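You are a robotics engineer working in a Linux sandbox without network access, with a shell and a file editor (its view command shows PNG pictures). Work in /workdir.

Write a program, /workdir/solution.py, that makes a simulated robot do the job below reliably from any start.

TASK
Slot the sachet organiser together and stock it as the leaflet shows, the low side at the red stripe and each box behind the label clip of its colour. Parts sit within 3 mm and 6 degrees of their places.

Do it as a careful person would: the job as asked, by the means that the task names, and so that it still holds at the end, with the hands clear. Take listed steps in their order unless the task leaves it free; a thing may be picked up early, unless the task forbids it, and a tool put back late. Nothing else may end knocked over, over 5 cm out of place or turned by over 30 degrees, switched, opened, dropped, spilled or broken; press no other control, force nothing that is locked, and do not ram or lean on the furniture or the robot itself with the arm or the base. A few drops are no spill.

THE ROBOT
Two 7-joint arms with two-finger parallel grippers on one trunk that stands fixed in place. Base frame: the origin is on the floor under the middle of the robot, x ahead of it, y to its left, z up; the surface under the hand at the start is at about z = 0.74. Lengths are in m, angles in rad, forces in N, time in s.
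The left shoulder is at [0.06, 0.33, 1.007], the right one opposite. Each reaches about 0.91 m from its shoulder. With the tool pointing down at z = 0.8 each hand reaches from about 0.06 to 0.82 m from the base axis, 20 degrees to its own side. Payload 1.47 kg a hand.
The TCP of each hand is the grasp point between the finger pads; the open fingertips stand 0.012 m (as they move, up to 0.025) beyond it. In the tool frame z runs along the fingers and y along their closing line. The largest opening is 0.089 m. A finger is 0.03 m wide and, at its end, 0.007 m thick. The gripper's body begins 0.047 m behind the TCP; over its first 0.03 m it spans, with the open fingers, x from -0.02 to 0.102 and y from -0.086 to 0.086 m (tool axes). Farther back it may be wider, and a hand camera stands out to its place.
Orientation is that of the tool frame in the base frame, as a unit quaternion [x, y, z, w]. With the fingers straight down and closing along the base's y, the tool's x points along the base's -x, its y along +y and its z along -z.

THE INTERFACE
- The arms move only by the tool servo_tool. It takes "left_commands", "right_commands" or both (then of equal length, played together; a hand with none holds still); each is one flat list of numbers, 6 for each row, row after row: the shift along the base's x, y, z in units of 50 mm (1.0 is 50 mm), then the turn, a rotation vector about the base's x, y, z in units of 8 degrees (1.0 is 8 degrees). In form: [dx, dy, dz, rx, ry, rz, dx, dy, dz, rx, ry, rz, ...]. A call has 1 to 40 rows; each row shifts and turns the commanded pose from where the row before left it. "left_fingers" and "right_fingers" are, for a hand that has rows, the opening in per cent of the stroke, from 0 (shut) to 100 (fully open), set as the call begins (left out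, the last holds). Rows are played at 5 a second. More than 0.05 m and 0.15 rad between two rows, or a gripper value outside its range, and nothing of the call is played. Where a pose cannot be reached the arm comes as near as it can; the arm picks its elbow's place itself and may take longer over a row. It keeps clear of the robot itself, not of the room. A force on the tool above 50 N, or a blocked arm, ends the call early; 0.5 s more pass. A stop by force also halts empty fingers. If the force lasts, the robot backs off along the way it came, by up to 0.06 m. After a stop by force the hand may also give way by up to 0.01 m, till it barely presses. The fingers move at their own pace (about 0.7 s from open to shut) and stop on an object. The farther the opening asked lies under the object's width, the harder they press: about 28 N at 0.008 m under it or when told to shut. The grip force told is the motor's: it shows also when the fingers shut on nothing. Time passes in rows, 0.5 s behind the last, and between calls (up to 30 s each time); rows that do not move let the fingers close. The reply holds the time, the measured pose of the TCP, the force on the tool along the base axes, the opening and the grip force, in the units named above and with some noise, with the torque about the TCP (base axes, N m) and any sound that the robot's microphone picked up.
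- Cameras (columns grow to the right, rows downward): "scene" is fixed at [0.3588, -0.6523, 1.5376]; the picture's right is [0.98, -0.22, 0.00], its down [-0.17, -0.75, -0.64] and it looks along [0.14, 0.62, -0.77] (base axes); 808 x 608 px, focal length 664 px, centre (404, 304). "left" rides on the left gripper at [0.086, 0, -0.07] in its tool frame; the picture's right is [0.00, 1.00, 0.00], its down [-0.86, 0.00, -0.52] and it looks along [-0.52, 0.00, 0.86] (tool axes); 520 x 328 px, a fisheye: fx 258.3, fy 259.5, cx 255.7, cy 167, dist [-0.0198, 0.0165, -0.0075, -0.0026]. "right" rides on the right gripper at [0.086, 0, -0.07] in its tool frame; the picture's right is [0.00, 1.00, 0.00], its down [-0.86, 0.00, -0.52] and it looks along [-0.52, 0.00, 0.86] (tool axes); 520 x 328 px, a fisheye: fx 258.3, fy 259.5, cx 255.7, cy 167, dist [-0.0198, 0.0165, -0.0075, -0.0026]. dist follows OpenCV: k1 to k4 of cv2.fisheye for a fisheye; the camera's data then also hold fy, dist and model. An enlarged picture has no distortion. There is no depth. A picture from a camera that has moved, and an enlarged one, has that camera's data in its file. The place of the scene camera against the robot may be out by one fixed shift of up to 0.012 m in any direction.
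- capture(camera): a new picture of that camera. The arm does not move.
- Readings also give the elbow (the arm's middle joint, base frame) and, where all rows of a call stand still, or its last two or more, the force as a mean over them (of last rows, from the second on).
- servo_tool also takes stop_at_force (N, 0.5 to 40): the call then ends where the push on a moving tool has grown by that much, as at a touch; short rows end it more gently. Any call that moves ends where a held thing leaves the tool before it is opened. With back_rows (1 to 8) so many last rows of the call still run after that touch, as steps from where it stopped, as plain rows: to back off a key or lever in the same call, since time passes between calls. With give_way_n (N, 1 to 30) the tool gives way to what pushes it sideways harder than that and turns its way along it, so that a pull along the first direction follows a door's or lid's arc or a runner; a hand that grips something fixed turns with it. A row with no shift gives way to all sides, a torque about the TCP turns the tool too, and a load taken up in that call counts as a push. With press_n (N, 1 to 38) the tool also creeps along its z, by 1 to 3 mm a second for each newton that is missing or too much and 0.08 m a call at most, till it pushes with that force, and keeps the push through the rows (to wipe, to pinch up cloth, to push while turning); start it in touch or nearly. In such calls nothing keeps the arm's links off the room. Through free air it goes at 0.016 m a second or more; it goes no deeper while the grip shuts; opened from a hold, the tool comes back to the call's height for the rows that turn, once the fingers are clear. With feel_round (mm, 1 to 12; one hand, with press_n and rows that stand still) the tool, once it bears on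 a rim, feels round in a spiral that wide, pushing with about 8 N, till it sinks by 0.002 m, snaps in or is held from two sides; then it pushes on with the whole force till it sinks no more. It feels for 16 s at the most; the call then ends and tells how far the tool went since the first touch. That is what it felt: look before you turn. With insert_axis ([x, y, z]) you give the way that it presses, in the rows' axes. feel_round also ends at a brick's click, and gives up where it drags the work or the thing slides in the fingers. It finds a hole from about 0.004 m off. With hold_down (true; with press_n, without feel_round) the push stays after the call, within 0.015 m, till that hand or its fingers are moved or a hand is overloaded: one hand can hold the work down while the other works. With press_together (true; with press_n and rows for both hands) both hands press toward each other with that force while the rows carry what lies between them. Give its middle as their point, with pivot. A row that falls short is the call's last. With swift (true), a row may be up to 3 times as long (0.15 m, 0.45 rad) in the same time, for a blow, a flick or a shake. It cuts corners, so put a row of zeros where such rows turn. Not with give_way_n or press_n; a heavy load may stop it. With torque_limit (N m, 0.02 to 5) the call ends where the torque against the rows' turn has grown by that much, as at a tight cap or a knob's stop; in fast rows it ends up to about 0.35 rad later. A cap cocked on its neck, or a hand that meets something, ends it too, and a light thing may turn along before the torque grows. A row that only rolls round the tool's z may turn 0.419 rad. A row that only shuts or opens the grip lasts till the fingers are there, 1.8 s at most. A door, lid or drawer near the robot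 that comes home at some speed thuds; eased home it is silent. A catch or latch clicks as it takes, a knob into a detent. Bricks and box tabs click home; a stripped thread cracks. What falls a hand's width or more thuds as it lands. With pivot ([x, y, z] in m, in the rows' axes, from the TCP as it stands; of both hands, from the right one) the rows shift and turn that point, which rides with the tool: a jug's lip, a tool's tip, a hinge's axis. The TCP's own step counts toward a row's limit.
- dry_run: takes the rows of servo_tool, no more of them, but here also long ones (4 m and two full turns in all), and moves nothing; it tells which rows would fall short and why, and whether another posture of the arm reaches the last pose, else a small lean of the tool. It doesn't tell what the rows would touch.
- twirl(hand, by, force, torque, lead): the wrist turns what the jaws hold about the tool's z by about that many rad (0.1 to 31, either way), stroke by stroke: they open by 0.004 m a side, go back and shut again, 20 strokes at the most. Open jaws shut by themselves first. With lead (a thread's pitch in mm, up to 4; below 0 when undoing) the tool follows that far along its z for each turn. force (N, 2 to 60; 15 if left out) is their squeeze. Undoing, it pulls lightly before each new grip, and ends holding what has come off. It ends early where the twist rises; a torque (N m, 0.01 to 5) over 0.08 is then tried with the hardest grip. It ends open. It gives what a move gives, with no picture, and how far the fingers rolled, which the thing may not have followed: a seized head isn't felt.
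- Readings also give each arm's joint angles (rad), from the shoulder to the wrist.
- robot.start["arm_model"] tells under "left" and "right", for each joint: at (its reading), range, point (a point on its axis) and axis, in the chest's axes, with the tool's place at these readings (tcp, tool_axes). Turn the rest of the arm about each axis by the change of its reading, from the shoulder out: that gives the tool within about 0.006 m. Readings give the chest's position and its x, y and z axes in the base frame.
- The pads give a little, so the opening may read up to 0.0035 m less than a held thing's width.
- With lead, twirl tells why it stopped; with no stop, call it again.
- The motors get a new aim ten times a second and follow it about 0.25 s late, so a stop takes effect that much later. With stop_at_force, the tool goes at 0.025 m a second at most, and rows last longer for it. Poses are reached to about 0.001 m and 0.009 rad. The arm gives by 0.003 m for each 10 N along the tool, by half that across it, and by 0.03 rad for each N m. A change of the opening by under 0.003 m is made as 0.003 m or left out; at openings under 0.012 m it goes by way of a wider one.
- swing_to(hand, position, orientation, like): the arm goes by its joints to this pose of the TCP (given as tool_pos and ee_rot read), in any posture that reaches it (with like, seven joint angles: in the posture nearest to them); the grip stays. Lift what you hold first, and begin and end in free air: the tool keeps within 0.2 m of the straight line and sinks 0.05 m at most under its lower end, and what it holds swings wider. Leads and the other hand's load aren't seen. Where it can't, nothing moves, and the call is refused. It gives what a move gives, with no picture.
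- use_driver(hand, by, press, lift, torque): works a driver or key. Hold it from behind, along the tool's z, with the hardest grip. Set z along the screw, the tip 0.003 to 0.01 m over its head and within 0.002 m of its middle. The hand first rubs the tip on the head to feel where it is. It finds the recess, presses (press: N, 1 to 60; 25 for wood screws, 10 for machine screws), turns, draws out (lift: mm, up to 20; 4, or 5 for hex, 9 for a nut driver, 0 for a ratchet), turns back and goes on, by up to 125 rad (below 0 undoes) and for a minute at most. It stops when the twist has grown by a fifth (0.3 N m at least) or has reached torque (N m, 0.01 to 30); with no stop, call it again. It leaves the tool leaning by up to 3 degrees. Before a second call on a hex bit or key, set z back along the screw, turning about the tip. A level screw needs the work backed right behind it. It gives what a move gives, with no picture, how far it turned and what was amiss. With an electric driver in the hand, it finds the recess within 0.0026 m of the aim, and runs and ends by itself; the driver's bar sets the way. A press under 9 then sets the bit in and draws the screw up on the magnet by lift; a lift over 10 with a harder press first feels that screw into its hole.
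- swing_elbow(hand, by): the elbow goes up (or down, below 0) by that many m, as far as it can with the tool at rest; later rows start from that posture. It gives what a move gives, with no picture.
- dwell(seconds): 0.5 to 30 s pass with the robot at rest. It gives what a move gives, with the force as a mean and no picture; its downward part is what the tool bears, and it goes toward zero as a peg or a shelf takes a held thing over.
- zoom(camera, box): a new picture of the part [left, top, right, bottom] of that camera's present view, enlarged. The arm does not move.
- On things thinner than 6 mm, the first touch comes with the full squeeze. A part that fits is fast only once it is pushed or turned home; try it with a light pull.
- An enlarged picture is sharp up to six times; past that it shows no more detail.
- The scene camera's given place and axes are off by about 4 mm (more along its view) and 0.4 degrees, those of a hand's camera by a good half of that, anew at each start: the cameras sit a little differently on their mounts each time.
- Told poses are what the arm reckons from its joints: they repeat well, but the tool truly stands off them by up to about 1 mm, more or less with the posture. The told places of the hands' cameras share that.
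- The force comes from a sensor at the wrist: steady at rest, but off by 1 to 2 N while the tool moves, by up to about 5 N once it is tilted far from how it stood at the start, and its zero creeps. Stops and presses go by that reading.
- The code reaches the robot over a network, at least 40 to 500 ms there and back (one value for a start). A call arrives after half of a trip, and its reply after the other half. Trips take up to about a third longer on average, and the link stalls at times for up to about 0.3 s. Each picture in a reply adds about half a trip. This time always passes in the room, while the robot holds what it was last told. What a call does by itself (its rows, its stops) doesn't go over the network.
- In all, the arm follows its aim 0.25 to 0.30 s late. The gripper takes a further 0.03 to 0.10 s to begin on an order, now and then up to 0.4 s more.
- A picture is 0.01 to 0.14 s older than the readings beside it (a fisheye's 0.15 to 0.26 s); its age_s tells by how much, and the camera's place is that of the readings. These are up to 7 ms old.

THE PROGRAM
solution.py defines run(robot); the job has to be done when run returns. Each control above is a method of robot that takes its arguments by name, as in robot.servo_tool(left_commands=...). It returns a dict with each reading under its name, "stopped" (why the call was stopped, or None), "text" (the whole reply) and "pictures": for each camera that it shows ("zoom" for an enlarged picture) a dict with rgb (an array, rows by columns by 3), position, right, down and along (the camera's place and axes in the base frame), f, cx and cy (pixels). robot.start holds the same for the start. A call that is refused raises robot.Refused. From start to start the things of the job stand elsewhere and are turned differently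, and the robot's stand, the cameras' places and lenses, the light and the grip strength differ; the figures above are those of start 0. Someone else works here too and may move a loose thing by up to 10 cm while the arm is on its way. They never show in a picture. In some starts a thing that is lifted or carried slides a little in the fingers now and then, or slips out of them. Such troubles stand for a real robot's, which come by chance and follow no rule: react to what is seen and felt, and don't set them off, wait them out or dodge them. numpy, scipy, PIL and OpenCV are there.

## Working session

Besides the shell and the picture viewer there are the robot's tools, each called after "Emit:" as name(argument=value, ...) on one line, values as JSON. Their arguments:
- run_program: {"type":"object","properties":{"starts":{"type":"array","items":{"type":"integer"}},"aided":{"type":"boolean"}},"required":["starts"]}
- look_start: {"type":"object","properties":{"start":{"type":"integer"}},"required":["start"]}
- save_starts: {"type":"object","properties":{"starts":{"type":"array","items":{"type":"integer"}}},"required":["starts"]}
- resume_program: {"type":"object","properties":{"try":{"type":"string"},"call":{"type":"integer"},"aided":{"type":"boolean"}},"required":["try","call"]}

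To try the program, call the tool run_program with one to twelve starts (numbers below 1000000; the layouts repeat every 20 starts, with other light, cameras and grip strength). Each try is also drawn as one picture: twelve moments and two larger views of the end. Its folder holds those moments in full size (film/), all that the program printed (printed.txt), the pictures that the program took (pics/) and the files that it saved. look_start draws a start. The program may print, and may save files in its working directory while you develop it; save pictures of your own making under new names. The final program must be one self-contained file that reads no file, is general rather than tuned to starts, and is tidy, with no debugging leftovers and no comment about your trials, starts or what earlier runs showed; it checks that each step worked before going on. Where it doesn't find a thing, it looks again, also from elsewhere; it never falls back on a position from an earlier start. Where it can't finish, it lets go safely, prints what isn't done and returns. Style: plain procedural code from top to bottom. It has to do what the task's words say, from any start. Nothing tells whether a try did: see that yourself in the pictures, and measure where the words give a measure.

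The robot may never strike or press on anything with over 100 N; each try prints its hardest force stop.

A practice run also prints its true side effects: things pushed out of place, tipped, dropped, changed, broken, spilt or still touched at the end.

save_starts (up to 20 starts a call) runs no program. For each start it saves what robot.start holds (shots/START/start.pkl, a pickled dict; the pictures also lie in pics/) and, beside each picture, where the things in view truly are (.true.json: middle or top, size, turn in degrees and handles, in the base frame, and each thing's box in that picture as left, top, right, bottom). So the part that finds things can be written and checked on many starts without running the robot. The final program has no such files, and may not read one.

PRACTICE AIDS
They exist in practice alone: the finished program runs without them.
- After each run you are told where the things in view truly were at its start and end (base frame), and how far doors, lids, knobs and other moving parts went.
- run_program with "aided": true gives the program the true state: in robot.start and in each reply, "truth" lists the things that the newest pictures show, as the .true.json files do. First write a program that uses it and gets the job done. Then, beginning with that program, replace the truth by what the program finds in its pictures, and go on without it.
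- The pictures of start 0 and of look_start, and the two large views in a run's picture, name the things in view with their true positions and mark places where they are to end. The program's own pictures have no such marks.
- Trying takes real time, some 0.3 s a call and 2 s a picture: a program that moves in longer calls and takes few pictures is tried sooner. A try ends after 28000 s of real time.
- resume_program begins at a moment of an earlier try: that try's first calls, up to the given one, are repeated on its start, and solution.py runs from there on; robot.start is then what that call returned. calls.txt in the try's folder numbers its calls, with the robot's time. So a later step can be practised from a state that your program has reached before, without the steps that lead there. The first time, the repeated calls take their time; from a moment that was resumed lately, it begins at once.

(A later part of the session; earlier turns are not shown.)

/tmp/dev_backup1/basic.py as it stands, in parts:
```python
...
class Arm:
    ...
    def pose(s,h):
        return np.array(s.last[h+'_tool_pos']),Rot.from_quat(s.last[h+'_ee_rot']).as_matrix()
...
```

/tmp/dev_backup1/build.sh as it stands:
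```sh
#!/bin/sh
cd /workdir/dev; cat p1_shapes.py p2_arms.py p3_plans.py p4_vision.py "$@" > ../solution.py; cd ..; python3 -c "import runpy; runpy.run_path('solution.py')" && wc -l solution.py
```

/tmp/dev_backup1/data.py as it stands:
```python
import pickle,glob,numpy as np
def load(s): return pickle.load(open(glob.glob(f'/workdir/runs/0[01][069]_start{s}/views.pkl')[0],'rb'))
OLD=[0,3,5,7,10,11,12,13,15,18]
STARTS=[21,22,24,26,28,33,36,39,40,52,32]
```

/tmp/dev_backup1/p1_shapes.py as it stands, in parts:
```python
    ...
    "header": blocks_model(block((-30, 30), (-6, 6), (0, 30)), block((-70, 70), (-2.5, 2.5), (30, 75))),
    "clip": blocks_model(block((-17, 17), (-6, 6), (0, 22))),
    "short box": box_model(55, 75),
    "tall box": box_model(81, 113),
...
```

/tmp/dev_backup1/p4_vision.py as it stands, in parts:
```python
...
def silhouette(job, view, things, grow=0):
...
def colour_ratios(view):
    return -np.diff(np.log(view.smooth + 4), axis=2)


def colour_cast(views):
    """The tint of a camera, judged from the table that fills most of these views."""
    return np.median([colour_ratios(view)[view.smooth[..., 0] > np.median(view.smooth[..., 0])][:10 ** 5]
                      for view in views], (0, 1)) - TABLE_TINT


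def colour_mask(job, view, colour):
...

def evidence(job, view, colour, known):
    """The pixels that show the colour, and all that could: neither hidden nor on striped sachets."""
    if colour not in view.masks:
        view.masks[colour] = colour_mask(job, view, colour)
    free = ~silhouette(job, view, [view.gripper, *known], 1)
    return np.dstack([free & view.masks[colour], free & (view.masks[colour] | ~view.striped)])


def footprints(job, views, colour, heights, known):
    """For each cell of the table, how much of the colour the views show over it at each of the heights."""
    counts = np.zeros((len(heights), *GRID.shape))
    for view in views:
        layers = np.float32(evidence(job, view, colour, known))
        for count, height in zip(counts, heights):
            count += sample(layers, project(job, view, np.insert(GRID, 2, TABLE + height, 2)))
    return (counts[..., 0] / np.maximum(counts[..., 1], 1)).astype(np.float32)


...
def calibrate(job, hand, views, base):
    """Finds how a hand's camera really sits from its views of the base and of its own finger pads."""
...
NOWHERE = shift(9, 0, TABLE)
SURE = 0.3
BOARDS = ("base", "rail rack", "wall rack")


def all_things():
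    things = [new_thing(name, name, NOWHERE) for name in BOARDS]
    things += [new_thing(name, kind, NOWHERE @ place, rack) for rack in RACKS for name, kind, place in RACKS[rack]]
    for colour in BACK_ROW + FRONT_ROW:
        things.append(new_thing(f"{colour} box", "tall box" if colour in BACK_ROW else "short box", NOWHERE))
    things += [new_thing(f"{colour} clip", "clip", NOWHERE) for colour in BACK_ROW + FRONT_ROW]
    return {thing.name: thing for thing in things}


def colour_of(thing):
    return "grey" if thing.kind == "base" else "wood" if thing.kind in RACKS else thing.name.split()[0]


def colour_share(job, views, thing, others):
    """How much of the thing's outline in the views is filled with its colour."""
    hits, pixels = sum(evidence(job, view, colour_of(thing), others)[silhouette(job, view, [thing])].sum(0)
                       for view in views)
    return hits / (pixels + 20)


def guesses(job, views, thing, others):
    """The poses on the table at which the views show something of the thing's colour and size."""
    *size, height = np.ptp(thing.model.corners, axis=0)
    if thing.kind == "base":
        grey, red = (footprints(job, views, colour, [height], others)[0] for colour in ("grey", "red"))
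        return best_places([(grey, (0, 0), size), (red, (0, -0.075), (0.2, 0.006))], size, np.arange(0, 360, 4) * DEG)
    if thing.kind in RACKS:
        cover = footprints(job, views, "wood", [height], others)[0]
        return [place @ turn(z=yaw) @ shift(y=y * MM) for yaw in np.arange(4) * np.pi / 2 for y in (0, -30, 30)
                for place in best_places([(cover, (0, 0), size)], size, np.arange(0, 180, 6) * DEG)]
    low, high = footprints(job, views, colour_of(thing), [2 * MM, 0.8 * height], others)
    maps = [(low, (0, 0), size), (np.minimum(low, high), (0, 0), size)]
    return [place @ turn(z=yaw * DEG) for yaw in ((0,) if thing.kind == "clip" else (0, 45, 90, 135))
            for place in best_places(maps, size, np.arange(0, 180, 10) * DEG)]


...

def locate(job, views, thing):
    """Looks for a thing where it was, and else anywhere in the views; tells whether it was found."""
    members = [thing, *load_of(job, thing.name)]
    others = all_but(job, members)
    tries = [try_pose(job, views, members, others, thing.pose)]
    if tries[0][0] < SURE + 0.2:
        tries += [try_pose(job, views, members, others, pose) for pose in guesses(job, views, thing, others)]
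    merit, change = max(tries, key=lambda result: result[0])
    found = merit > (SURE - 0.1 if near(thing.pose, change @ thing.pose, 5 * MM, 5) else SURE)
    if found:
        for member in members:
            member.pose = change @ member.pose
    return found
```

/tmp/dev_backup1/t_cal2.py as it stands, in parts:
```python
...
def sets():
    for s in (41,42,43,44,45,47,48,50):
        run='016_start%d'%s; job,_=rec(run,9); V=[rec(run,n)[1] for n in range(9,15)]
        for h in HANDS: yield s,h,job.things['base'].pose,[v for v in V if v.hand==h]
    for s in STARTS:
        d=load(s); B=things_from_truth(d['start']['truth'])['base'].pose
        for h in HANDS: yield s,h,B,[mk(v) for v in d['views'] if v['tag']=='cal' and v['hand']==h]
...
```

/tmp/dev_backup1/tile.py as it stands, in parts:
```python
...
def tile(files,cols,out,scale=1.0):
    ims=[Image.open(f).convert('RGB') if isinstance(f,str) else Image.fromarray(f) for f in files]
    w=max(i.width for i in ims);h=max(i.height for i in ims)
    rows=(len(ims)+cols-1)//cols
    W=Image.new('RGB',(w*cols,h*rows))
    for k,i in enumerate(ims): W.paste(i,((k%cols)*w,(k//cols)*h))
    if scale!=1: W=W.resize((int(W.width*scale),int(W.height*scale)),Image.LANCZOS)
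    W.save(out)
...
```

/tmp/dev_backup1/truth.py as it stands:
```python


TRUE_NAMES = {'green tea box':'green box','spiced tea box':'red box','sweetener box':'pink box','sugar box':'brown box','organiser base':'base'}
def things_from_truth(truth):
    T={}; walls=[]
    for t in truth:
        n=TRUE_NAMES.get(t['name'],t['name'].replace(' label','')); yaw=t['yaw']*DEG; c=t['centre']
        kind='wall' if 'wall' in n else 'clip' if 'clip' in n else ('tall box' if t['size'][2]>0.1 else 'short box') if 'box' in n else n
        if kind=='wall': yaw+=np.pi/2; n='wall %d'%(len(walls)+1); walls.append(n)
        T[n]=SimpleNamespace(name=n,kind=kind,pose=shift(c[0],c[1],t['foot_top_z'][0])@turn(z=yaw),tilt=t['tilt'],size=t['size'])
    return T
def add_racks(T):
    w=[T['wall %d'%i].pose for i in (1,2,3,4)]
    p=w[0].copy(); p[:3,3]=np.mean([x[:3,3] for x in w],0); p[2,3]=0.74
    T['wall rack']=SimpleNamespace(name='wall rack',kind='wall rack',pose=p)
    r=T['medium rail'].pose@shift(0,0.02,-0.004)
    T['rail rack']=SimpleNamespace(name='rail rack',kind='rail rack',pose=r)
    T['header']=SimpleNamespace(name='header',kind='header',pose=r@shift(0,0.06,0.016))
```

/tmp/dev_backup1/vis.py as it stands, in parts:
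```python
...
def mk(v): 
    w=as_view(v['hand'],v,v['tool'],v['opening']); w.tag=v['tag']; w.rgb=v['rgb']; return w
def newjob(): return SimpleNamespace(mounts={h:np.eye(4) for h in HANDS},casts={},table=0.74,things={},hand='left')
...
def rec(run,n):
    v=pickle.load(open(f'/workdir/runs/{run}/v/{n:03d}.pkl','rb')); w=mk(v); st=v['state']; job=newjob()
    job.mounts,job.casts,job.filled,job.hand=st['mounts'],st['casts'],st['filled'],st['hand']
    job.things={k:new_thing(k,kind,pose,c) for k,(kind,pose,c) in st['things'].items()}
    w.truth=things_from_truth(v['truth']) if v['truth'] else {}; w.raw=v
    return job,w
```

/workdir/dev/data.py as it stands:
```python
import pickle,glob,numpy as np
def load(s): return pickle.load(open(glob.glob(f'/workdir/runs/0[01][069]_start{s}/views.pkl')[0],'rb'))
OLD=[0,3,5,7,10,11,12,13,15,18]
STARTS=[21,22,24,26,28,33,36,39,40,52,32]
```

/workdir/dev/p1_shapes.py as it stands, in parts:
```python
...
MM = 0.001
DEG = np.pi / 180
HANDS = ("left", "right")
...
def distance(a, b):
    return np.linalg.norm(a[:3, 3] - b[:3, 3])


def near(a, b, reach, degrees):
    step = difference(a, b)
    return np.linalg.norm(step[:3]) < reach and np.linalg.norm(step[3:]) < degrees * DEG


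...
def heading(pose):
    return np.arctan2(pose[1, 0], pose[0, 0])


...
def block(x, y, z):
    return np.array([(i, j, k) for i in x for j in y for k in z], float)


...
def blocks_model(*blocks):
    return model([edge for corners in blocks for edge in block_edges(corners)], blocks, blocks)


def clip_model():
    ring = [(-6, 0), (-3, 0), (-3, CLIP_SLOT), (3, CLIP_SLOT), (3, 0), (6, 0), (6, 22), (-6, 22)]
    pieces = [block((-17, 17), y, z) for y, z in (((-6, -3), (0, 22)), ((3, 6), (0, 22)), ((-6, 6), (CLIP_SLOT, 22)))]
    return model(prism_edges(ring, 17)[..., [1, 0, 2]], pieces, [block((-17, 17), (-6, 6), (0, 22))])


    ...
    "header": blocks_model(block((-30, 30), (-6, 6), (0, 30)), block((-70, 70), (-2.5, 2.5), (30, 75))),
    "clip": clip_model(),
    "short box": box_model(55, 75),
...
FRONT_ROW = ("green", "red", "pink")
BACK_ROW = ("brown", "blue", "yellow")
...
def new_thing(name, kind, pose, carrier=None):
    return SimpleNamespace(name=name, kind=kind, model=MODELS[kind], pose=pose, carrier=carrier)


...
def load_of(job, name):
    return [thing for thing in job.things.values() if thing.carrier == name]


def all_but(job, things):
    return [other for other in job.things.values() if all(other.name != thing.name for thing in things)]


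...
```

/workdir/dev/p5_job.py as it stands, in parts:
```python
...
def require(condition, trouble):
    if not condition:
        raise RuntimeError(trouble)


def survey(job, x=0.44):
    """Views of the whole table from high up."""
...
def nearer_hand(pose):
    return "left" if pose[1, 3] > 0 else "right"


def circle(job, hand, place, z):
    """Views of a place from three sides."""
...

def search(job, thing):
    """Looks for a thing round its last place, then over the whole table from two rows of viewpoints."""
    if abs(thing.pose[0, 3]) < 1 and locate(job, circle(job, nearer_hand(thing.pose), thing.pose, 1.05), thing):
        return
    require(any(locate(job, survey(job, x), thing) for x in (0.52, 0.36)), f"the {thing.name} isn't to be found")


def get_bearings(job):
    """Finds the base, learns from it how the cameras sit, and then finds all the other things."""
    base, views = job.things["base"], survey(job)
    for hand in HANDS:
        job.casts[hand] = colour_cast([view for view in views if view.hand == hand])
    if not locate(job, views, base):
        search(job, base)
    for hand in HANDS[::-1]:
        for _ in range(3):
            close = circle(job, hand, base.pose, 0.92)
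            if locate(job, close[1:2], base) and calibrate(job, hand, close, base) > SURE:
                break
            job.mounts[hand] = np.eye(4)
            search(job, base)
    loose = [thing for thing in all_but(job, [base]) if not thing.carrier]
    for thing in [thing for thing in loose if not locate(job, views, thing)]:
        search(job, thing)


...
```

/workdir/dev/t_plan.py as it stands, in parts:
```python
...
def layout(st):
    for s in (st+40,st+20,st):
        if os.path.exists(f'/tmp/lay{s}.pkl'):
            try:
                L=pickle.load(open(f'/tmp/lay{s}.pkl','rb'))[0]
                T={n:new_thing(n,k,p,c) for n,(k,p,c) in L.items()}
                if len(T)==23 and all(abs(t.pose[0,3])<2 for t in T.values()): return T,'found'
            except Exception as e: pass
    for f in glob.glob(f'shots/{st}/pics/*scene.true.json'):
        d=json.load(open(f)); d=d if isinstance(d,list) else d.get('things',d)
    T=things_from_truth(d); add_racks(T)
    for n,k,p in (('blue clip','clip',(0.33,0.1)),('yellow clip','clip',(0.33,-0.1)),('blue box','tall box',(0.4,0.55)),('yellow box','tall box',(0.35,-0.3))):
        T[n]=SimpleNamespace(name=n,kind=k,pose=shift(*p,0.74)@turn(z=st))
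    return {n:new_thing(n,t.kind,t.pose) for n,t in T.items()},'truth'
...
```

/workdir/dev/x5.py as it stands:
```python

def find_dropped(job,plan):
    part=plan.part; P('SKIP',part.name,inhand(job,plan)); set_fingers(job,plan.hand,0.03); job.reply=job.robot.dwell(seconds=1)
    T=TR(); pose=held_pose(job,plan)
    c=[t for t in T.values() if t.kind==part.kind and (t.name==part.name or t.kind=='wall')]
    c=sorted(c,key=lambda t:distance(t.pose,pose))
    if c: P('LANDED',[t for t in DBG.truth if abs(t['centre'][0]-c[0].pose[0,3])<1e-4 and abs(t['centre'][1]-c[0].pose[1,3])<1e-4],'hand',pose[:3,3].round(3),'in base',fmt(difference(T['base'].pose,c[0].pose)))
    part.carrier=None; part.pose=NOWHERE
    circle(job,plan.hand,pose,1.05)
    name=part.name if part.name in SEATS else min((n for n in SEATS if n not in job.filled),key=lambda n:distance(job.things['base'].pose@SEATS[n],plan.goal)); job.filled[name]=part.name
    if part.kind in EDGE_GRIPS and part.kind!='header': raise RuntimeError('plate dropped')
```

View /workdir/pics/t.png

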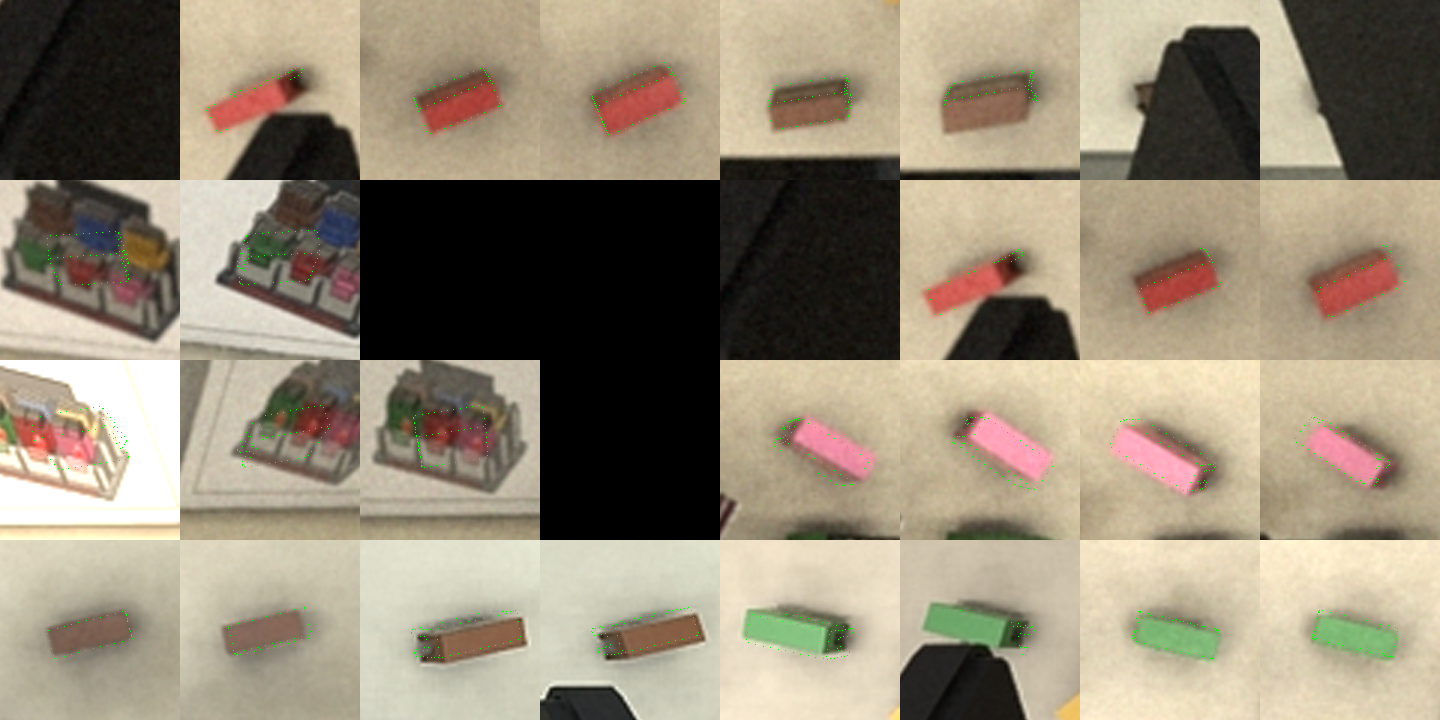

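```bash
cd /workdir; cat > dev/sets.py <<'EOF'
exec(open('/workdir/dev/vis.py').read())
import glob
def survey_sets():
    """(label, survey views, calibration views, truth)"""
    for s in STARTS:
        yield s
    for r in sorted(glob.glob('/workdir/runs/0[1-9]*/v')):
        if int(r.split('/')[-2][:3])>=16: yield r.split('/')[-2]
def load_set(s):
    if isinstance(s,int):
        d=load(s); T=things_from_truth(d['start']['truth']); A=[mk(v) for v in d['views']]
        V=[v for v in A if v.tag=='survey']; C=[v for v in A if v.tag=='cal']
    else:
        A=[rec(s,n)[1] for n in range(1,15)]; V,C=A[:8],A[8:]; T={}
        for v in V[::-1]: T.update(v.truth)
    return V,C,T
EOF
cat > /tmp/hue.py <<'EOF'
exec(open('/workdir/dev/sets.py').read())
for s in survey_sets():
    V,C,T=load_set(s); job=newjob(); out=''
    for h in HANDS: job.casts[h]=colour_cast([v for v in V if v.hand==h])
    for n in ('pink clip','pink box','red clip','red box','brown clip','brown box'):
        if n not in T: out+=' %-22s'%'-'; continue
        t=new_thing(n,T[n].kind,T[n].pose); H=[]
        for v in V:
            m=cv2.erode(np.uint8(silhouette(job,v,[t])&~silhouette(job,v,[v.gripper],3)),np.ones((5,5)))>0
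            if 'box' in n: m&=~v.striped
            a,b=(colour_ratios(v)-job.casts[v.hand])[m].T
            if len(a)>40 and np.median(np.hypot(a,b))>0.12: H.append((np.arctan2(np.median(b),np.median(a))/DEG,np.hypot(np.median(a),np.median(b))))
        H=np.array(H or [(0,0)]); out+=' %3.0f..%3.0f s%.2f..%.2f  '%(H[:,0].min(),H[:,0].max(),H[:,1].min(),H[:,1].max())
    print('%-3s'%str(s)[-2:],out,flush=True)
EOF
python3 /tmp/hue.py
```

```text
21   -20.. -6 s0.32..0.53     0..  0 s0.00..0.00     5..  9 s0.68..1.00    12.. 12 s1.10..1.10    33.. 43 s0.31..0.54    45.. 46 s0.56..0.65  
22   -19..-15 s0.45..0.46   -16..-16 s0.64..0.64     1..  5 s0.62..0.83    11.. 11 s1.23..1.24    34.. 43 s0.32..0.35    47.. 47 s0.61..0.62  
24   -20.. -6 s0.45..0.52    -9.. -7 s0.45..0.47     4.. 10 s0.71..0.97    10.. 11 s1.18..1.20    31.. 41 s0.25..0.45    46.. 46 s0.64..0.64  
26   -20.. -8 s0.45..0.49   -13..-13 s0.61..0.61     4.. 20 s0.55..0.90     0..  0 s0.00..0.00    31.. 45 s0.28..0.44    46.. 49 s0.56..0.67  
28   -20..-14 s0.38..0.48   -14..-14 s0.62..0.63     5.. 20 s0.57..0.63    13.. 14 s1.21..1.21    33.. 45 s0.26..0.49    47.. 47 s0.60..0.61  
33   -23..-23 s0.55..0.55     0..  0 s0.00..0.00     3.. 17 s0.62..0.67    13.. 14 s1.22..1.25    40.. 40 s0.40..0.40    45.. 52 s0.49..0.76  
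36   -20..-20 s0.43..0.48   -15..-14 s0.63..0.63     4.. 17 s0.65..0.92    11.. 11 s1.11..1.11    36.. 40 s0.31..0.33    51.. 51 s0.73..0.73  
39   -21..-18 s0.42..0.49    53.. 53 s0.15..0.15     4..  6 s0.59..0.79    10.. 11 s1.10..1.14    34.. 45 s0.33..0.53    47.. 48 s0.51..0.52  
40   -21.. -5 s0.37..0.52   -12..-12 s0.63..0.63     4.. 11 s0.75..0.91     0..  0 s0.00..0.00    29.. 41 s0.23..0.38    47.. 49 s0.65..0.69  
52   -21..-20 s0.45..0.50   -12.. -7 s0.50..0.59     5.. 24 s0.50..1.00    10.. 13 s1.00..1.05    38.. 41 s0.40..0.43    48.. 49 s0.63..0.63  
32   -20..-19 s0.45..0.50   -10.. -8 s0.52..0.62     5.. 27 s0.40..1.02    11.. 11 s0.99..1.01    34.. 39 s0.33..0.40    46.. 46 s0.56..0.59  
41   -21.. -8 s0.45..0.55   -11..-11 s0.63..0.63     6..  8 s0.58..0.99    13.. 13 s1.17..1.17    33.. 43 s0.29..0.53    45.. 48 s0.58..0.70  
42   -22..-21 s0.46..0.47   -15.. 81 s0.12..0.63     2..  5 s0.60..0.81    10.. 11 s1.21..1.24    32.. 44 s0.30..0.37    46.. 46 s0.59..0.61  
43   -20..-15 s0.42..0.49    -9.. -9 s0.60..0.60     6.. 22 s0.59..0.70    10.. 14 s1.04..1.20    34.. 39 s0.30..0.38    49.. 49 s0.65..0.70  
44   -21.. -7 s0.43..0.53     0..  0 s0.00..0.00     6.. 18 s0.48..1.03    11.. 11 s1.19..1.19    29.. 66 s0.16..0.47    46.. 46 s0.65..0.65  
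45   -14..  9 s0.23..0.49   -10..-10 s0.57..0.57     4..  8 s0.60..0.86    13.. 13 s1.06..1.08    33.. 57 s0.19..0.31    43.. 48 s0.53..0.71  
47   -22..-18 s0.44..0.45   -18.. 64 s0.12..0.67     4.. 14 s0.64..0.97     0..  0 s0.00..0.00    36.. 47 s0.24..0.31     0..  0 s0.00..0.00  
48   -21..-13 s0.45..0.55   -15..-14 s0.63..0.63     3.. 22 s0.56..0.64    11.. 12 s1.15..1.20    31.. 44 s0.25..0.50    45.. 46 s0.55..0.58  
50   -20.. -8 s0.36..0.42   -15..-14 s0.60..0.61     5..  7 s0.56..0.84    11.. 11 s1.10..1.14    34.. 38 s0.26..0.41    44.. 48 s0.46..0.67  
```

```bash
cd /workdir; python3 - <<'EOF'
p='/workdir/dev/p1_shapes.py'; s=open(p).read()
s=s.replace('''"clip": clip_model(),''','''"clip": blocks_model(block((-17, 17), (-6, 6), (0, 22))),
    "slotted clip": slotted_clip_model(),''').replace("def clip_model","def slotted_clip_model")
open(p,'w').write(s)
p='/workdir/dev/p4_vision.py'; s=open(p).read()
s=s.replace('''def evidence(job, view, colour, known):
    """The pixels that show the colour, and all that could: neither hidden nor on striped sachets."""
    if colour not in view.masks:
        view.masks[colour] = colour_mask(job, view, colour)
    free = ~silhouette(job, view, [view.gripper, *known], 1)
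    return np.dstack([free & view.masks[colour], free & (view.masks[colour] | ~view.striped)])


def footprints(job, views, colour, heights, known):''','''def evidence(job, view, colour, known, sachets):
    """The pixels that show the colour, and all that could: not hidden, nor on the stripes of any sachets."""
    if colour not in view.masks:
        view.masks[colour] = colour_mask(job, view, colour)
    free = ~silhouette(job, view, [view.gripper, *known], 1)
    return np.dstack([free & view.masks[colour], free & (view.masks[colour] | ~(view.striped & sachets))])


def footprints(job, views, colour, heights, known, sachets=False):''')
s=s.replace("layers = np.float32(evidence(job, view, colour, known))","layers = np.float32(evidence(job, view, colour, known, sachets))")
s=s.replace('''    hits, pixels = sum(evidence(job, view, colour_of(thing), others)[silhouette(job, view, [thing])].sum(0)
                       for view in views)''','''    hits, pixels = sum(evidence(job, view, colour_of(thing), others, "box" in thing.kind)
                       [silhouette(job, view, [thing])].sum(0) for view in views)''')
s=s.replace("[2 * MM, 0.8 * height], others)",'[2 * MM, 0.8 * height], others, "box" in thing.kind)')
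s=s.replace('NOWHERE) for colour in BACK_ROW + FRONT_ROW]','NOWHERE) for colour in FRONT_ROW + BACK_ROW]')
open(p,'w').write(s)
EOF
cat > dev/t_find.py <<'EOF'
exec(open('/workdir/dev/sets.py').read())
_tp=try_pose; _cs=colour_share; M=[]; SH=[0]
def colour_share(*a): SH[0]=_cs(*a); return SH[0]
def try_pose(*a):
    r=_tp(*a); M.append((r[0],r[1]@a[2][0].pose,SH[0])); return r
S=list(survey_sets())
if sys.argv[1] in 'ab': S=S['ab'.index(sys.argv[1])::2]
else: S=[s for s in S if str(s).split('start')[-1] in sys.argv[1:]]
for s in S:
    V,C,T=load_set(s); job=newjob(); t0=time.time(); job.things=all_things(); out=[]
    try: add_racks(T)
    except KeyError: pass
    for h in HANDS: job.casts[h]=colour_cast([v for v in V if v.hand==h])
    locate(job,V,job.things['base'])
    for h in HANDS: calibrate(job,h,[v for v in C if v.hand==h],job.things['base'])
    for n,t in job.things.items():
        if t.carrier: continue
        M.clear(); ok=locate(job,V,t); e=''
        b=sorted(M,key=lambda x:-x[0]); m=[b[0][0]]+[x[0] for x in b if distance(b[0][1],x[1])>0.025 or (n in BOARDS and not near(b[0][1],x[1],0.005,6))]+[0]
        if n in T:
            sym=360 if n in BOARDS else 180
            e=(distance(T[n].pose,b[0][1])/MM,((heading(b[0][1])-heading(T[n].pose))/DEG+sym/2)%sym-sym/2)
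            e='(%.0f,%.0f)'%e if e[0]>5 or abs(e[1])>8 else ''
        out.append('%s%s%.0f,%.0f/%.0f%s'%(n[:2] if n[:2]!='ba' else 'B','' if ok else '!!',m[0]*100,b[0][2]*10,m[1]*100,e))
    s=str(s).split('start')[-1]
    print(s,' '.join(out),'%.0fs'%(time.time()-t0),flush=True)
    pickle.dump(({n:(t.kind,t.pose,t.carrier) for n,t in job.things.items()},job.mounts,job.casts),open(f'/tmp/lay{s}.pkl','wb'))
EOF
(OMP_NUM_THREADS=1 python3 dev/t_find.py a > /tmp/a.txt 2>&1 &  OMP_NUM_THREADS=1 python3 dev/t_find.py b >/tmp/b.txt 2>&1; wait); cat /tmp/a.txt /tmp/b.txt
```

```text
21 B62,9/0 ra46,9/32 wa48,9/37 br60,10/3 bl44,10/12 ye38,10/12 gr73,10/0 re59,10/9 pi44,9/0 gr61,8/0 re51,7/0 pi61,7/0 br47,8/0 bl89,7/0 ye52,8/0 45s
24 B58,9/0 ra45,9/28 wa39,10/31 br43,10/0 bl53,10/0 ye50,10/9 gr56,10/0 re57,10/0 pi57,10/0 gr51,9/25 re52,8/0 pi54,8/0 br47,8/0 bl48,8/0 ye52,8/0 50s
28 B60,9/0 ra51,10/32 wa48,10/41 br43,10/0 bl64,10/0 ye50,10/16 gr56,10/10 re55,10/22 pi53,10/13 gr56,8/0 re54,7/0 pi46,7/0 br58,8/0 bl53,7/0 ye58,8/0 44s
36 B66,9/0 ra47,10/30 wa42,10/31 br54,10/0 bl64,10/0 ye38,10/0 gr60,10/0 re51,9/0 pi61,10/0 gr50,8/0 re52,8/0 pi58,8/0 br43,7/0 bl63,7/0 ye50,9/0 42s
40 B48,9/0 ra48,9/31 wa45,9/35 br53,10/8 bl50,10/0 ye42,10/11 gr63,10/0 re46,10/15 pi62,10/0 gr!!29,8/7 re31,7/0 pi46,8/0 br36,7/0 bl45,7/0 ye41,8/0 55s
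32 B47,9/0 ra!!25,9/20 wa35,9/28 br56,10/9 bl55,10/0 ye37,10/3 gr41,10/0 re62,10/12 pi48,9/0 gr49,8/26 re39,8/0 pi!!25,7/0 br50,8/11 bl48,7/0 ye44,8/0 63s
42 B63,9/0 ra47,10/31 wa50,10/44 br46,10/11 bl48,10/0 ye64,10/0 gr61,10/29 re64,10/0 pi57,10/7 gr63,7/0 re70,8/0 pi51,7/0 br68,9/0 bl61,7/0 ye49,9/0 42s
44 B68,9/0 ra47,10/30 wa44,10/34 br46,10/0 bl58,10/0 ye53,10/6 gr63,10/15 re64,10/0 pi49,10/35 gr54,9/0 re56,8/0 pi56,9/0 br56,8/0 bl54,8/0 ye60,9/0 48s
47 B66,9/0 ra39,10/27 wa47,9/39 br65,10/29 bl60,10/15 ye51,10/10 gr67,10/0 re66,10/0 pi61,10/19 gr71,8/0 re49,8/0 pi45,8/0 br70,9/0 bl57,8/0 ye56,8/0 42s
50 B61,9/0 ra36,10/24 wa52,10/40 br54,10/11 bl48,10/0 ye38,10/16 gr46,9/0 re57,10/7 pi48,10/27 gr51,8/0 re48,8/0 pi38,7/0 br50,9/0 bl38,8/0 ye63,9/0 49s
22 B76,9/0 ra43,10/28 wa49,10/43 br46,10/0 bl49,10/7 ye64,10/0 gr65,10/21 re67,10/0 pi62,10/7 gr66,8/0 re67,8/0 pi53,7/0 br66,9/0 bl77,7/0 ye59,9/0 43s
26 B48,9/0 ra50,9/29 wa35,9/22 br39,10/0 bl66,10/0 ye34,10/8 gr63,10/13 re41,10/0 pi56,10/11 gr39,7/8 re31,7/0 pi46,7/0 br34,7/0(2,-10) bl39,7/0 ye34,7/0 56s
33 B64,9/0 ra38,9/27 wa53,10/38 br61,10/0 bl52,10/0 ye69,10/0 gr56,10/0 re72,10/0 pi54,10/0 gr70,8/0 re60,8/0 pi60,7/0 br64,8/0 bl53,6/0 ye66,9/0 40s
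39 B60,9/0 ra38,10/23 wa46,10/35 br68,10/0 bl65,10/11 ye70,10/0 gr50,10/20 re50,9/15 pi58,10/25 gr60,7/0 re65,9/0 pi48,7/0 br60,8/0 bl64,7/0 ye47,9/0 44s
52 B53,9/0 ra32,10/20 wa42,10/34 br62,10/26 bl68,10/0 ye40,10/6 gr52,10/0 re61,10/0 pi49,9/0 gr57,8/0 re48,8/0 pi34,7/0 br50,8/0 bl47,7/0 ye51,9/0 52s
41 B61,9/0 ra36,9/25 wa46,10/33 br53,10/3 bl42,10/0 ye45,10/0 gr69,10/19 re59,10/9 pi53,10/0 gr48,8/0 re57,7/0 pi51,8/0 br49,8/0 bl63,7/0 ye44,8/0 44s
43 B65,9/0 ra39,10/27 wa50,9/36 br54,10/3 bl65,10/0 ye63,10/0 gr68,10/0 re66,10/0 pi52,10/0 gr61,8/0 re65,8/0 pi48,7/0 br68,8/0 bl61,7/0 ye54,8/0 40s
45 B59,9/0 ra39,9/28 wa53,9/40 br47,10/0 bl49,10/0 ye51,10/0 gr63,10/3 re61,9/45(737,-55) pi!!8,2/8(513,-17) gr80,8/1 re54,7/31 pi36,7/0 br59,8/0 bl47,8/0 ye48,9/0 40s
48 B56,9/0 ra43,10/28 wa43,10/37 br31,10/0 bl69,10/0 ye44,10/8 gr55,9/9 re52,9/0 pi41,9/17 gr46,7/0 re47,7/0 pi43,7/0 br46,8/0 bl51,7/0 ye56,8/0 40s
```

```bash
cd /workdir; cat > /tmp/s45.py <<'EOF'
exec(open('/workdir/dev/sets.py').read())
V,C,T=load_set('016_start45'); job=newjob()
for h in HANDS: job.casts[h]=colour_cast([v for v in V if v.hand==h]); print(job.casts[h])
ims=[]
for v in V[:4]:
    ims.append(v.rgb)
for v in V[:4]:
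    ims.append(np.uint8(np.dstack([colour_mask(job,v,c) for c in ('red','brown','pink')])*255))
tile(ims,4,'/workdir/pics/t.png',0.75)
for v in V: print(v.hand,np.median(v.smooth[v.smooth[...,0]>np.median(v.smooth[...,0])],0),(v.rgb.max(2)>=254).mean().round(2))
EOF
python3 /tmp/s45.py
```

```text
[-0.00746946 -0.0043446 ]
[-0.04531507  0.02112423]
left [190.47418 182.43619 159.329  ] 0.0
left [181.38196 173.721   151.43138] 0.0
left [158.41797 151.59784 132.53241] 0.0
left [191.34186 183.8183  162.57242] 0.0
right [135.92484  135.44307  114.293564] 0.0
right [138.68756 138.2282  117.0243 ] 0.0
right [145.83948  145.09822  123.535324] 0.0
right [154.38673 154.05707 132.9643 ] 0.0
```

View /workdir/pics/t.png

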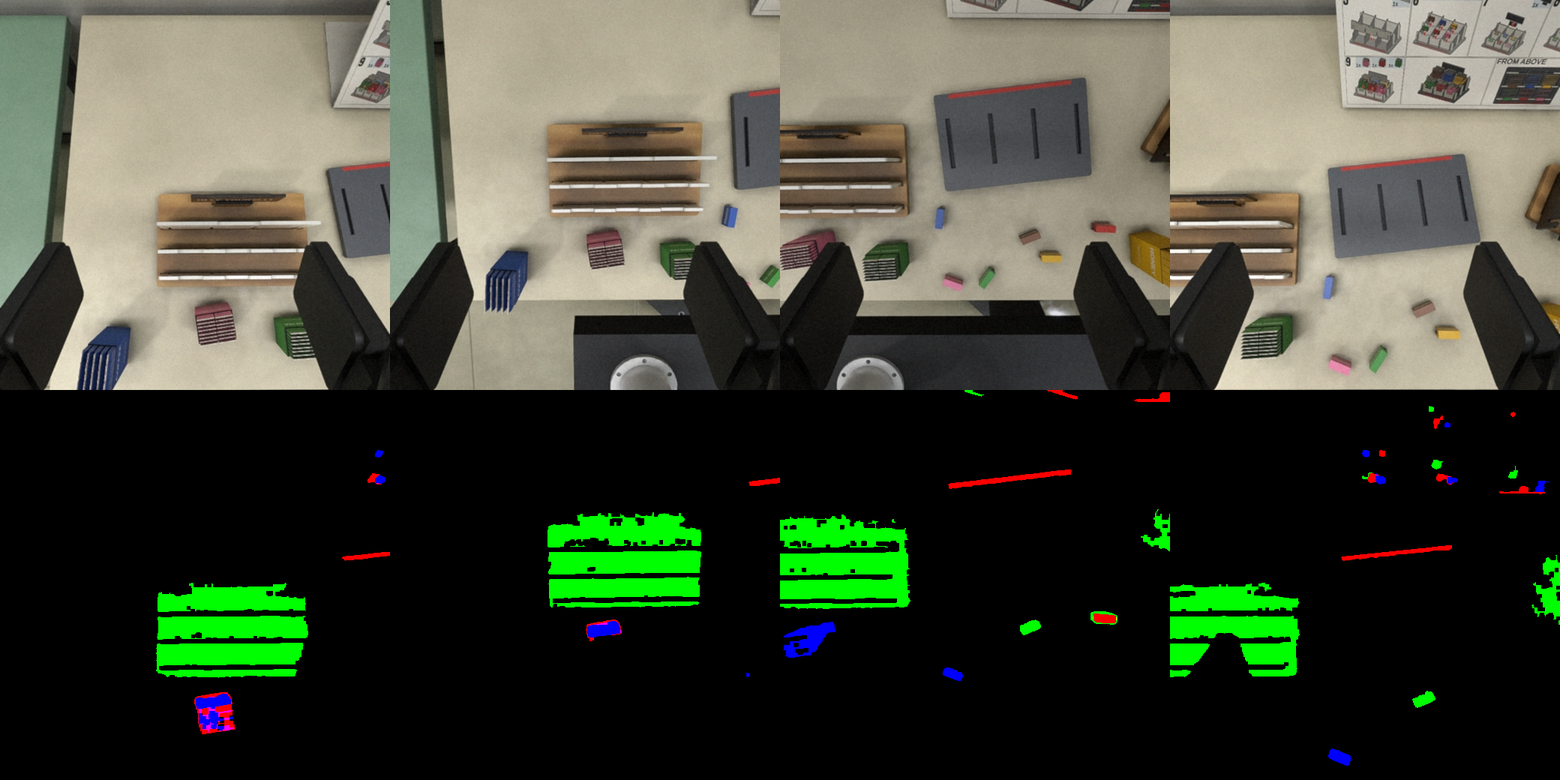

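```bash
cd /workdir; python3 - <<'EOF'
p='/workdir/dev/p4_vision.py'; s=open(p).read()
s=s.replace('''    for colour in BACK_ROW + FRONT_ROW:
        things.append(new_thing(f"{colour} box", "tall box" if colour in BACK_ROW else "short box", NOWHERE))
    things += [new_thing(f"{colour} clip", "clip", NOWHERE) for colour in FRONT_ROW + BACK_ROW]
''','''    for colour in PLAINEST_FIRST:
        things.append(new_thing(f"{colour} box", "tall box" if colour in BACK_ROW else "short box", NOWHERE))
    things += [new_thing(f"{colour} clip", "clip", NOWHERE) for colour in PLAINEST_FIRST]
''')
s=s.replace('''BOARDS = ("base", "rail rack", "wall rack")
''','''BOARDS = ("base", "rail rack", "wall rack")

# In shade pink can pass for red, and red or yellow for brown, but not the other way round.
PLAINEST_FIRST = ("blue", "green", "yellow", "pink", "red", "brown")
''')
a=s.index('def locate')
s=s[:a]+'''def candidates(job, views, thing):
    """Where the views may show a thing, as pairs of how sure that is and the move to there, the surest first."""
    members = [thing, *load_of(job, thing.name)]
    others = all_but(job, members)
    tries = [try_pose(job, views, members, others, thing.pose)]
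    if tries[0][0] < SURE + 0.2:
        tries += [try_pose(job, views, members, others, pose) for pose in guesses(job, views, thing, others)]
    return sorted(tries, key=lambda result: -result[0])


def relocate(job, thing, change):
    for member in [thing, *load_of(job, thing.name)]:
        member.pose = change @ member.pose


def locate(job, views, thing):
    """Looks for a thing where it was, and else anywhere in the views; tells whether it was found."""
    merit, change = candidates(job, views, thing)[0]
    found = merit > (SURE - 0.1 if near(thing.pose, change @ thing.pose, 5 * MM, 5) else SURE)
    if found:
        relocate(job, thing, change)
    return found
'''
open(p,'w').write(s)
p='/workdir/dev/p5_job.py'; s=open(p).read()
a=s.index('def search'); b=s.index('def get_bearings')
s=s[:a]+'''def search(job, thing):
    """Looks closely round a thing's last place, and then at whatever resembles it from three rows of viewpoints."""
    for x in (0.44, 0.52, 0.36, None):
        if thing.pose[0, 3] < 1 and locate(job, circle(job, nearer_hand(thing.pose), thing.pose, 1.0), thing):
            return
        require(x, f"the {thing.name} isn't to be found")
        merit, change = candidates(job, survey(job, x), thing)[0]
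        if merit > SURE / 3:
            relocate(job, thing, change)


'''+s[b:]
open(p,'w').write(s)
EOF
OMP_NUM_THREADS=1 python3 dev/t_find.py 45 48; sh dev/build.sh p5_job.py truth.py dbg.py x5.py
```

```text
45 B59,9/0 ra39,9/28 wa53,9/40 bl49,10/0 gr63,10/3 ye51,10/0 pi61,10/0 re45,10/0 br47,10/0 bl47,8/0 gr80,8/1 ye48,9/0 pi36,7/0 re54,7/0 br59,8/0 37s
48 B56,9/0 ra43,10/28 wa43,10/37 bl69,10/0 gr55,9/9 ye44,10/8 pi41,9/17 re52,9/0 br31,10/0 bl51,7/0 gr46,7/0 ye56,8/0 pi43,7/0 re47,7/0 br46,8/0 39s
1426 solution.py
```

Emit:
run_program(starts=[72,66,70,79], aided=true)

```text
start 72: the program ran to its end; ended at 1054 s after 388 calls; force stops 0; side effects: none; picture: runs/017_start72/film.png
truly, at the start (base frame, m): organiser base middle [0.681, 0.03, 0.747], turned 74.0 degrees; sloping wall middle [0.6, -0.175, 0.797], turned -82.0 degrees; sloping wall middle [0.606, -0.214, 0.797], turned -82.0 degrees; sloping wall middle [0.611, -0.254, 0.797], turned -82.0 degrees; sloping wall middle [0.617, -0.293, 0.797], turned -82.0 degrees; low rail middle [0.639, 0.385, 0.769], turned -104.0 degrees; medium rail middle [0.678, 0.375, 0.778], turned -104.0 degrees; tall rail middle [0.716, 0.365, 0.787], turned -104.0 degrees; green label clip middle [0.428, -0.006, 0.751], turned -94.0 degrees; green tea box middle [0.445, 0.294, 0.777], turned 178.0 degrees; red label clip middle [0.497, -0.102, 0.751], turned -60.0 degrees; spiced tea box middle [0.468, -0.278, 0.777], turned -102.0 degrees; pink label clip middle [0.509, 0.296, 0.751], turned -121.0 degrees; sweetener box middle [0.472, 0.378, 0.777], turned 148.0 degrees; brown label clip middle [0.542, 0.059, 0.751], turned -91.0 degrees; sugar box middle [0.45, -0.409, 0.796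], turned -150.0 degrees
truly, at the end (base frame, m): organiser base middle [0.681, 0.03, 0.747], turned 74.0 degrees; sloping wall middle [0.71, 0.133, 0.795], turned 74.0 degrees; sloping wall middle [0.691, 0.065, 0.795], turned 74.0 degrees; sloping wall middle [0.653, -0.072, 0.795], turned 74.0 degrees; sloping wall middle [0.672, -0.004, 0.795], turned 74.0 degrees; low rail middle [0.737, 0.015, 0.779], turned 75.0 degrees; medium rail middle [0.681, 0.031, 0.788], turned 75.0 degrees; tall rail middle [0.627, 0.046, 0.797], turned 75.0 degrees; green label clip middle [0.718, -0.053, 0.797], turned 75.0 degrees; green tea box middle [0.69, -0.046, 0.791], turned -105.0 degrees; red label clip middle [0.737, 0.016, 0.797], turned 75.0 degrees; spiced tea box middle [0.709, 0.023, 0.791], turned -105.0 degrees; pink label clip middle [0.755, 0.083, 0.797], turned -105.0 degrees; sweetener box middle [0.729, 0.092, 0.791], turned -105.0 degrees; brown label clip middle [0.663, -0.037, 0.815], turned -105.0 degrees; sugar box middle [0.636, -0.03, 0.81], turned -105.0 degrees

start 66: the program ran to its end; ended at 291 s after 137 calls; force stops 0; side effects: none; picture: runs/017_start66/film.png
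truly, at the start (base frame, m): organiser base middle [0.637, 0.033, 0.747], turned 172.0 degrees; sloping wall middle [0.621, -0.144, 0.797], turned -58.0 degrees; sloping wall middle [0.642, -0.178, 0.797], turned -58.0 degrees; sloping wall middle [0.663, -0.212, 0.797], turned -58.0 degrees; sloping wall middle [0.684, -0.246, 0.797], turned -58.0 degrees; low rail middle [0.633, 0.318, 0.769], turned -113.0 degrees; medium rail middle [0.67, 0.302, 0.778], turned -113.0 degrees; tall rail middle [0.706, 0.286, 0.787], turned -113.0 degrees; green label clip middle [0.426, 0.051, 0.751], turned -55.0 degrees; green tea box middle [0.477, 0.243, 0.777], turned 139.0 degrees; red label clip middle [0.529, -0.208, 0.751], turned -76.0 degrees; spiced tea box middle [0.496, -0.35, 0.777], turned 166.0 degrees; pink label clip middle [0.415, 0.125, 0.751], turned -71.0 degrees; sweetener box middle [0.51, 0.354, 0.777], turned -77.0 degrees; brown label clip middle [0.486, -0.113, 0.751], turned -77.0 degrees; sugar box middle [0.603, -0.503, 0.796], turned -22.0 degrees
truly, at the end (base frame, m): organiser base middle [0.637, 0.032, 0.747], turned 172.0 degrees; sloping wall middle [0.742, 0.017, 0.795], turned 172.0 degrees; sloping wall middle [0.672, 0.027, 0.795], turned 171.0 degrees; sloping wall middle [0.607, 0.037, 0.795], turned 172.0 degrees; sloping wall middle [0.568, 0.04, 0.782], turned 167.0 degrees; low rail middle [0.633, 0.318, 0.769], turned -113.0 degrees; medium rail middle [0.67, 0.302, 0.778], turned -113.0 degrees; tall rail middle [0.706, 0.286, 0.787], turned -113.0 degrees; green label clip middle [0.426, 0.051, 0.751], turned -55.0 degrees; green tea box middle [0.477, 0.243, 0.777], turned 139.0 degrees; red label clip middle [0.529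, -0.208, 0.751], turned -76.0 degrees; spiced tea box middle [0.496, -0.35, 0.777], turned 166.0 degrees; pink label clip middle [0.415, 0.125, 0.751], turned -71.0 degrees; sweetener box middle [0.51, 0.354, 0.777], turned -77.0 degrees; brown label clip middle [0.486, -0.113, 0.751], turned -77.0 degrees; sugar box middle [0.603, -0.503, 0.796], turned -22.0 degrees
Stopped, because plate dropped. Not done: tall rail, medium rail, low rail, green clip, red clip, pink clip, brown clip, blue clip, yellow clip, header, brown box, blue box, yellow box, green box, red box, pink box

start 70: the program ran to its end; ended at 237 s after 142 calls; force stops 0; side effects: none; picture: runs/017_start70/film.png
truly, at the start (base frame, m): organiser base middle [0.656, 0.054, 0.747], turned -105.0 degrees; sloping wall middle [0.663, -0.147, 0.797], turned -108.0 degrees; sloping wall middle [0.65, -0.185, 0.797], turned -108.0 degrees; sloping wall middle [0.637, -0.223, 0.797], turned -108.0 degrees; sloping wall middle [0.625, -0.261, 0.797], turned -108.0 degrees; low rail middle [0.596, 0.393, 0.769], turned -91.0 degrees; medium rail middle [0.636, 0.392, 0.778], turned -91.0 degrees; tall rail middle [0.676, 0.391, 0.787], turned -91.0 degrees; green label clip middle [0.509, 0.095, 0.751], turned -62.0 degrees; green tea box middle [0.461, 0.296, 0.777], turned -100.0 degrees; red label clip middle [0.419, -0.079, 0.751], turned -117.0 degrees; spiced tea box middle [0.498, -0.335, 0.777], turned -106.0 degrees; pink label clip middle [0.411, 0.2, 0.751], turned -84.0 degrees; sweetener box middle [0.497, 0.384, 0.777], turned -94.0 degrees; brown label clip middle [0.49, -0.042, 0.751], turned -121.0 degrees; sugar box middle [0.631, -0.388, 0.796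], turned -90.0 degrees
truly, at the end (base frame, m): organiser base middle [0.656, 0.054, 0.747], turned -105.0 degrees; sloping wall middle [0.622, 0.055, 0.756], turned 85.0 degrees; sloping wall middle [0.65, -0.185, 0.797], turned -108.0 degrees; sloping wall middle [0.637, -0.223, 0.797], turned -108.0 degrees; sloping wall middle [0.625, -0.261, 0.797], turned -108.0 degrees; low rail middle [0.596, 0.393, 0.769], turned -91.0 degrees; medium rail middle [0.636, 0.392, 0.778], turned -91.0 degrees; tall rail middle [0.676, 0.391, 0.787], turned -91.0 degrees; green label clip middle [0.509, 0.095, 0.751], turned -62.0 degrees; green tea box middle [0.461, 0.296, 0.777], turned -100.0 degrees; red label clip middle [0.419, -0.079, 0.751], turned -117.0 degrees; spiced tea box middle [0.498, -0.335, 0.777], turned -106.0 degrees; pink label clip middle [0.411, 0.2, 0.751], turned -84.0 degrees; sweetener box middle [0.497, 0.384, 0.777], turned -94.0 degrees; brown label clip middle [0.49, -0.042, 0.751], turned -121.0 degrees; sugar box middle [0.631, -0.388, 0.796], turned -90.0 degrees
Stopped, because plate dropped. Not done: slot 2, slot 3, slot 4, tall rail, medium rail, low rail, green clip, red clip, pink clip, brown clip, blue clip, yellow clip, header, brown box, blue box, yellow box, green box, red box, pink box

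start 79: the program ran to its end; ended at 972 s after 376 calls; force stops 0; side effects: none; picture: runs/017_start79/film.png
truly, at the start (base frame, m): organiser base middle [0.572, -0.121, 0.747], turned -174.0 degrees; sloping wall middle [0.612, -0.272, 0.797], turned -89.0 degrees; sloping wall middle [0.613, -0.312, 0.797], turned -89.0 degrees; sloping wall middle [0.614, -0.352, 0.797], turned -89.0 degrees; sloping wall middle [0.614, -0.392, 0.797], turned -89.0 degrees; low rail middle [0.502, 0.254, 0.769], turned -73.0 degrees; medium rail middle [0.54, 0.266, 0.778], turned -73.0 degrees; tall rail middle [0.578, 0.277, 0.787], turned -73.0 degrees; green label clip middle [0.325, -0.095, 0.751], turned -52.0 degrees; green tea box middle [0.401, 0.185, 0.777], turned -104.0 degrees; red label clip middle [0.432, -0.272, 0.751], turned -90.0 degrees; spiced tea box middle [0.479, -0.362, 0.777], turned -59.0 degrees; pink label clip middle [0.446, 0.063, 0.751], turned -64.0 degrees; sweetener box middle [0.397, 0.263, 0.777], turned -83.0 degrees; brown label clip middle [0.342, -0.182, 0.751], turned -93.0 degrees; sugar box middle [0.358, -0.517, 0.796], turned 113.0 degrees
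truly, at the end (base frame, m): organiser base middle [0.572, -0.121, 0.747], turned -174.0 degrees; sloping wall middle [0.678, -0.11, 0.795], turned -174.0 degrees; sloping wall middle [0.466, -0.133, 0.795], turned -174.0 degrees; sloping wall middle [0.537, -0.125, 0.795], turned -174.0 degrees; sloping wall middle [0.607, -0.118, 0.795], turned -174.0 degrees; low rail middle [0.566, -0.065, 0.779], turned -174.0 degrees; medium rail middle [0.572, -0.122, 0.788], turned -174.0 degrees; tall rail middle [0.578, -0.178, 0.797], turned -174.0 degrees; green label clip middle [0.638, -0.058, 0.797], turned -174.0 degrees; green tea box middle [0.64, -0.086, 0.791], turned 6.0 degrees; red label clip middle [0.567, -0.064, 0.797], turned -174.0 degrees; spiced tea box middle [0.571, -0.093, 0.791], turned 6.0 degrees; pink label clip middle [0.496, -0.072, 0.797], turned 6.0 degrees; sweetener box middle [0.5, -0.101, 0.791], turned -174.0 degrees; brown label clip middle [0.643, -0.114, 0.815], turned -174.0 degrees; sugar box middle [0.647, -0.141, 0.81], turned -175.0 degrees
```

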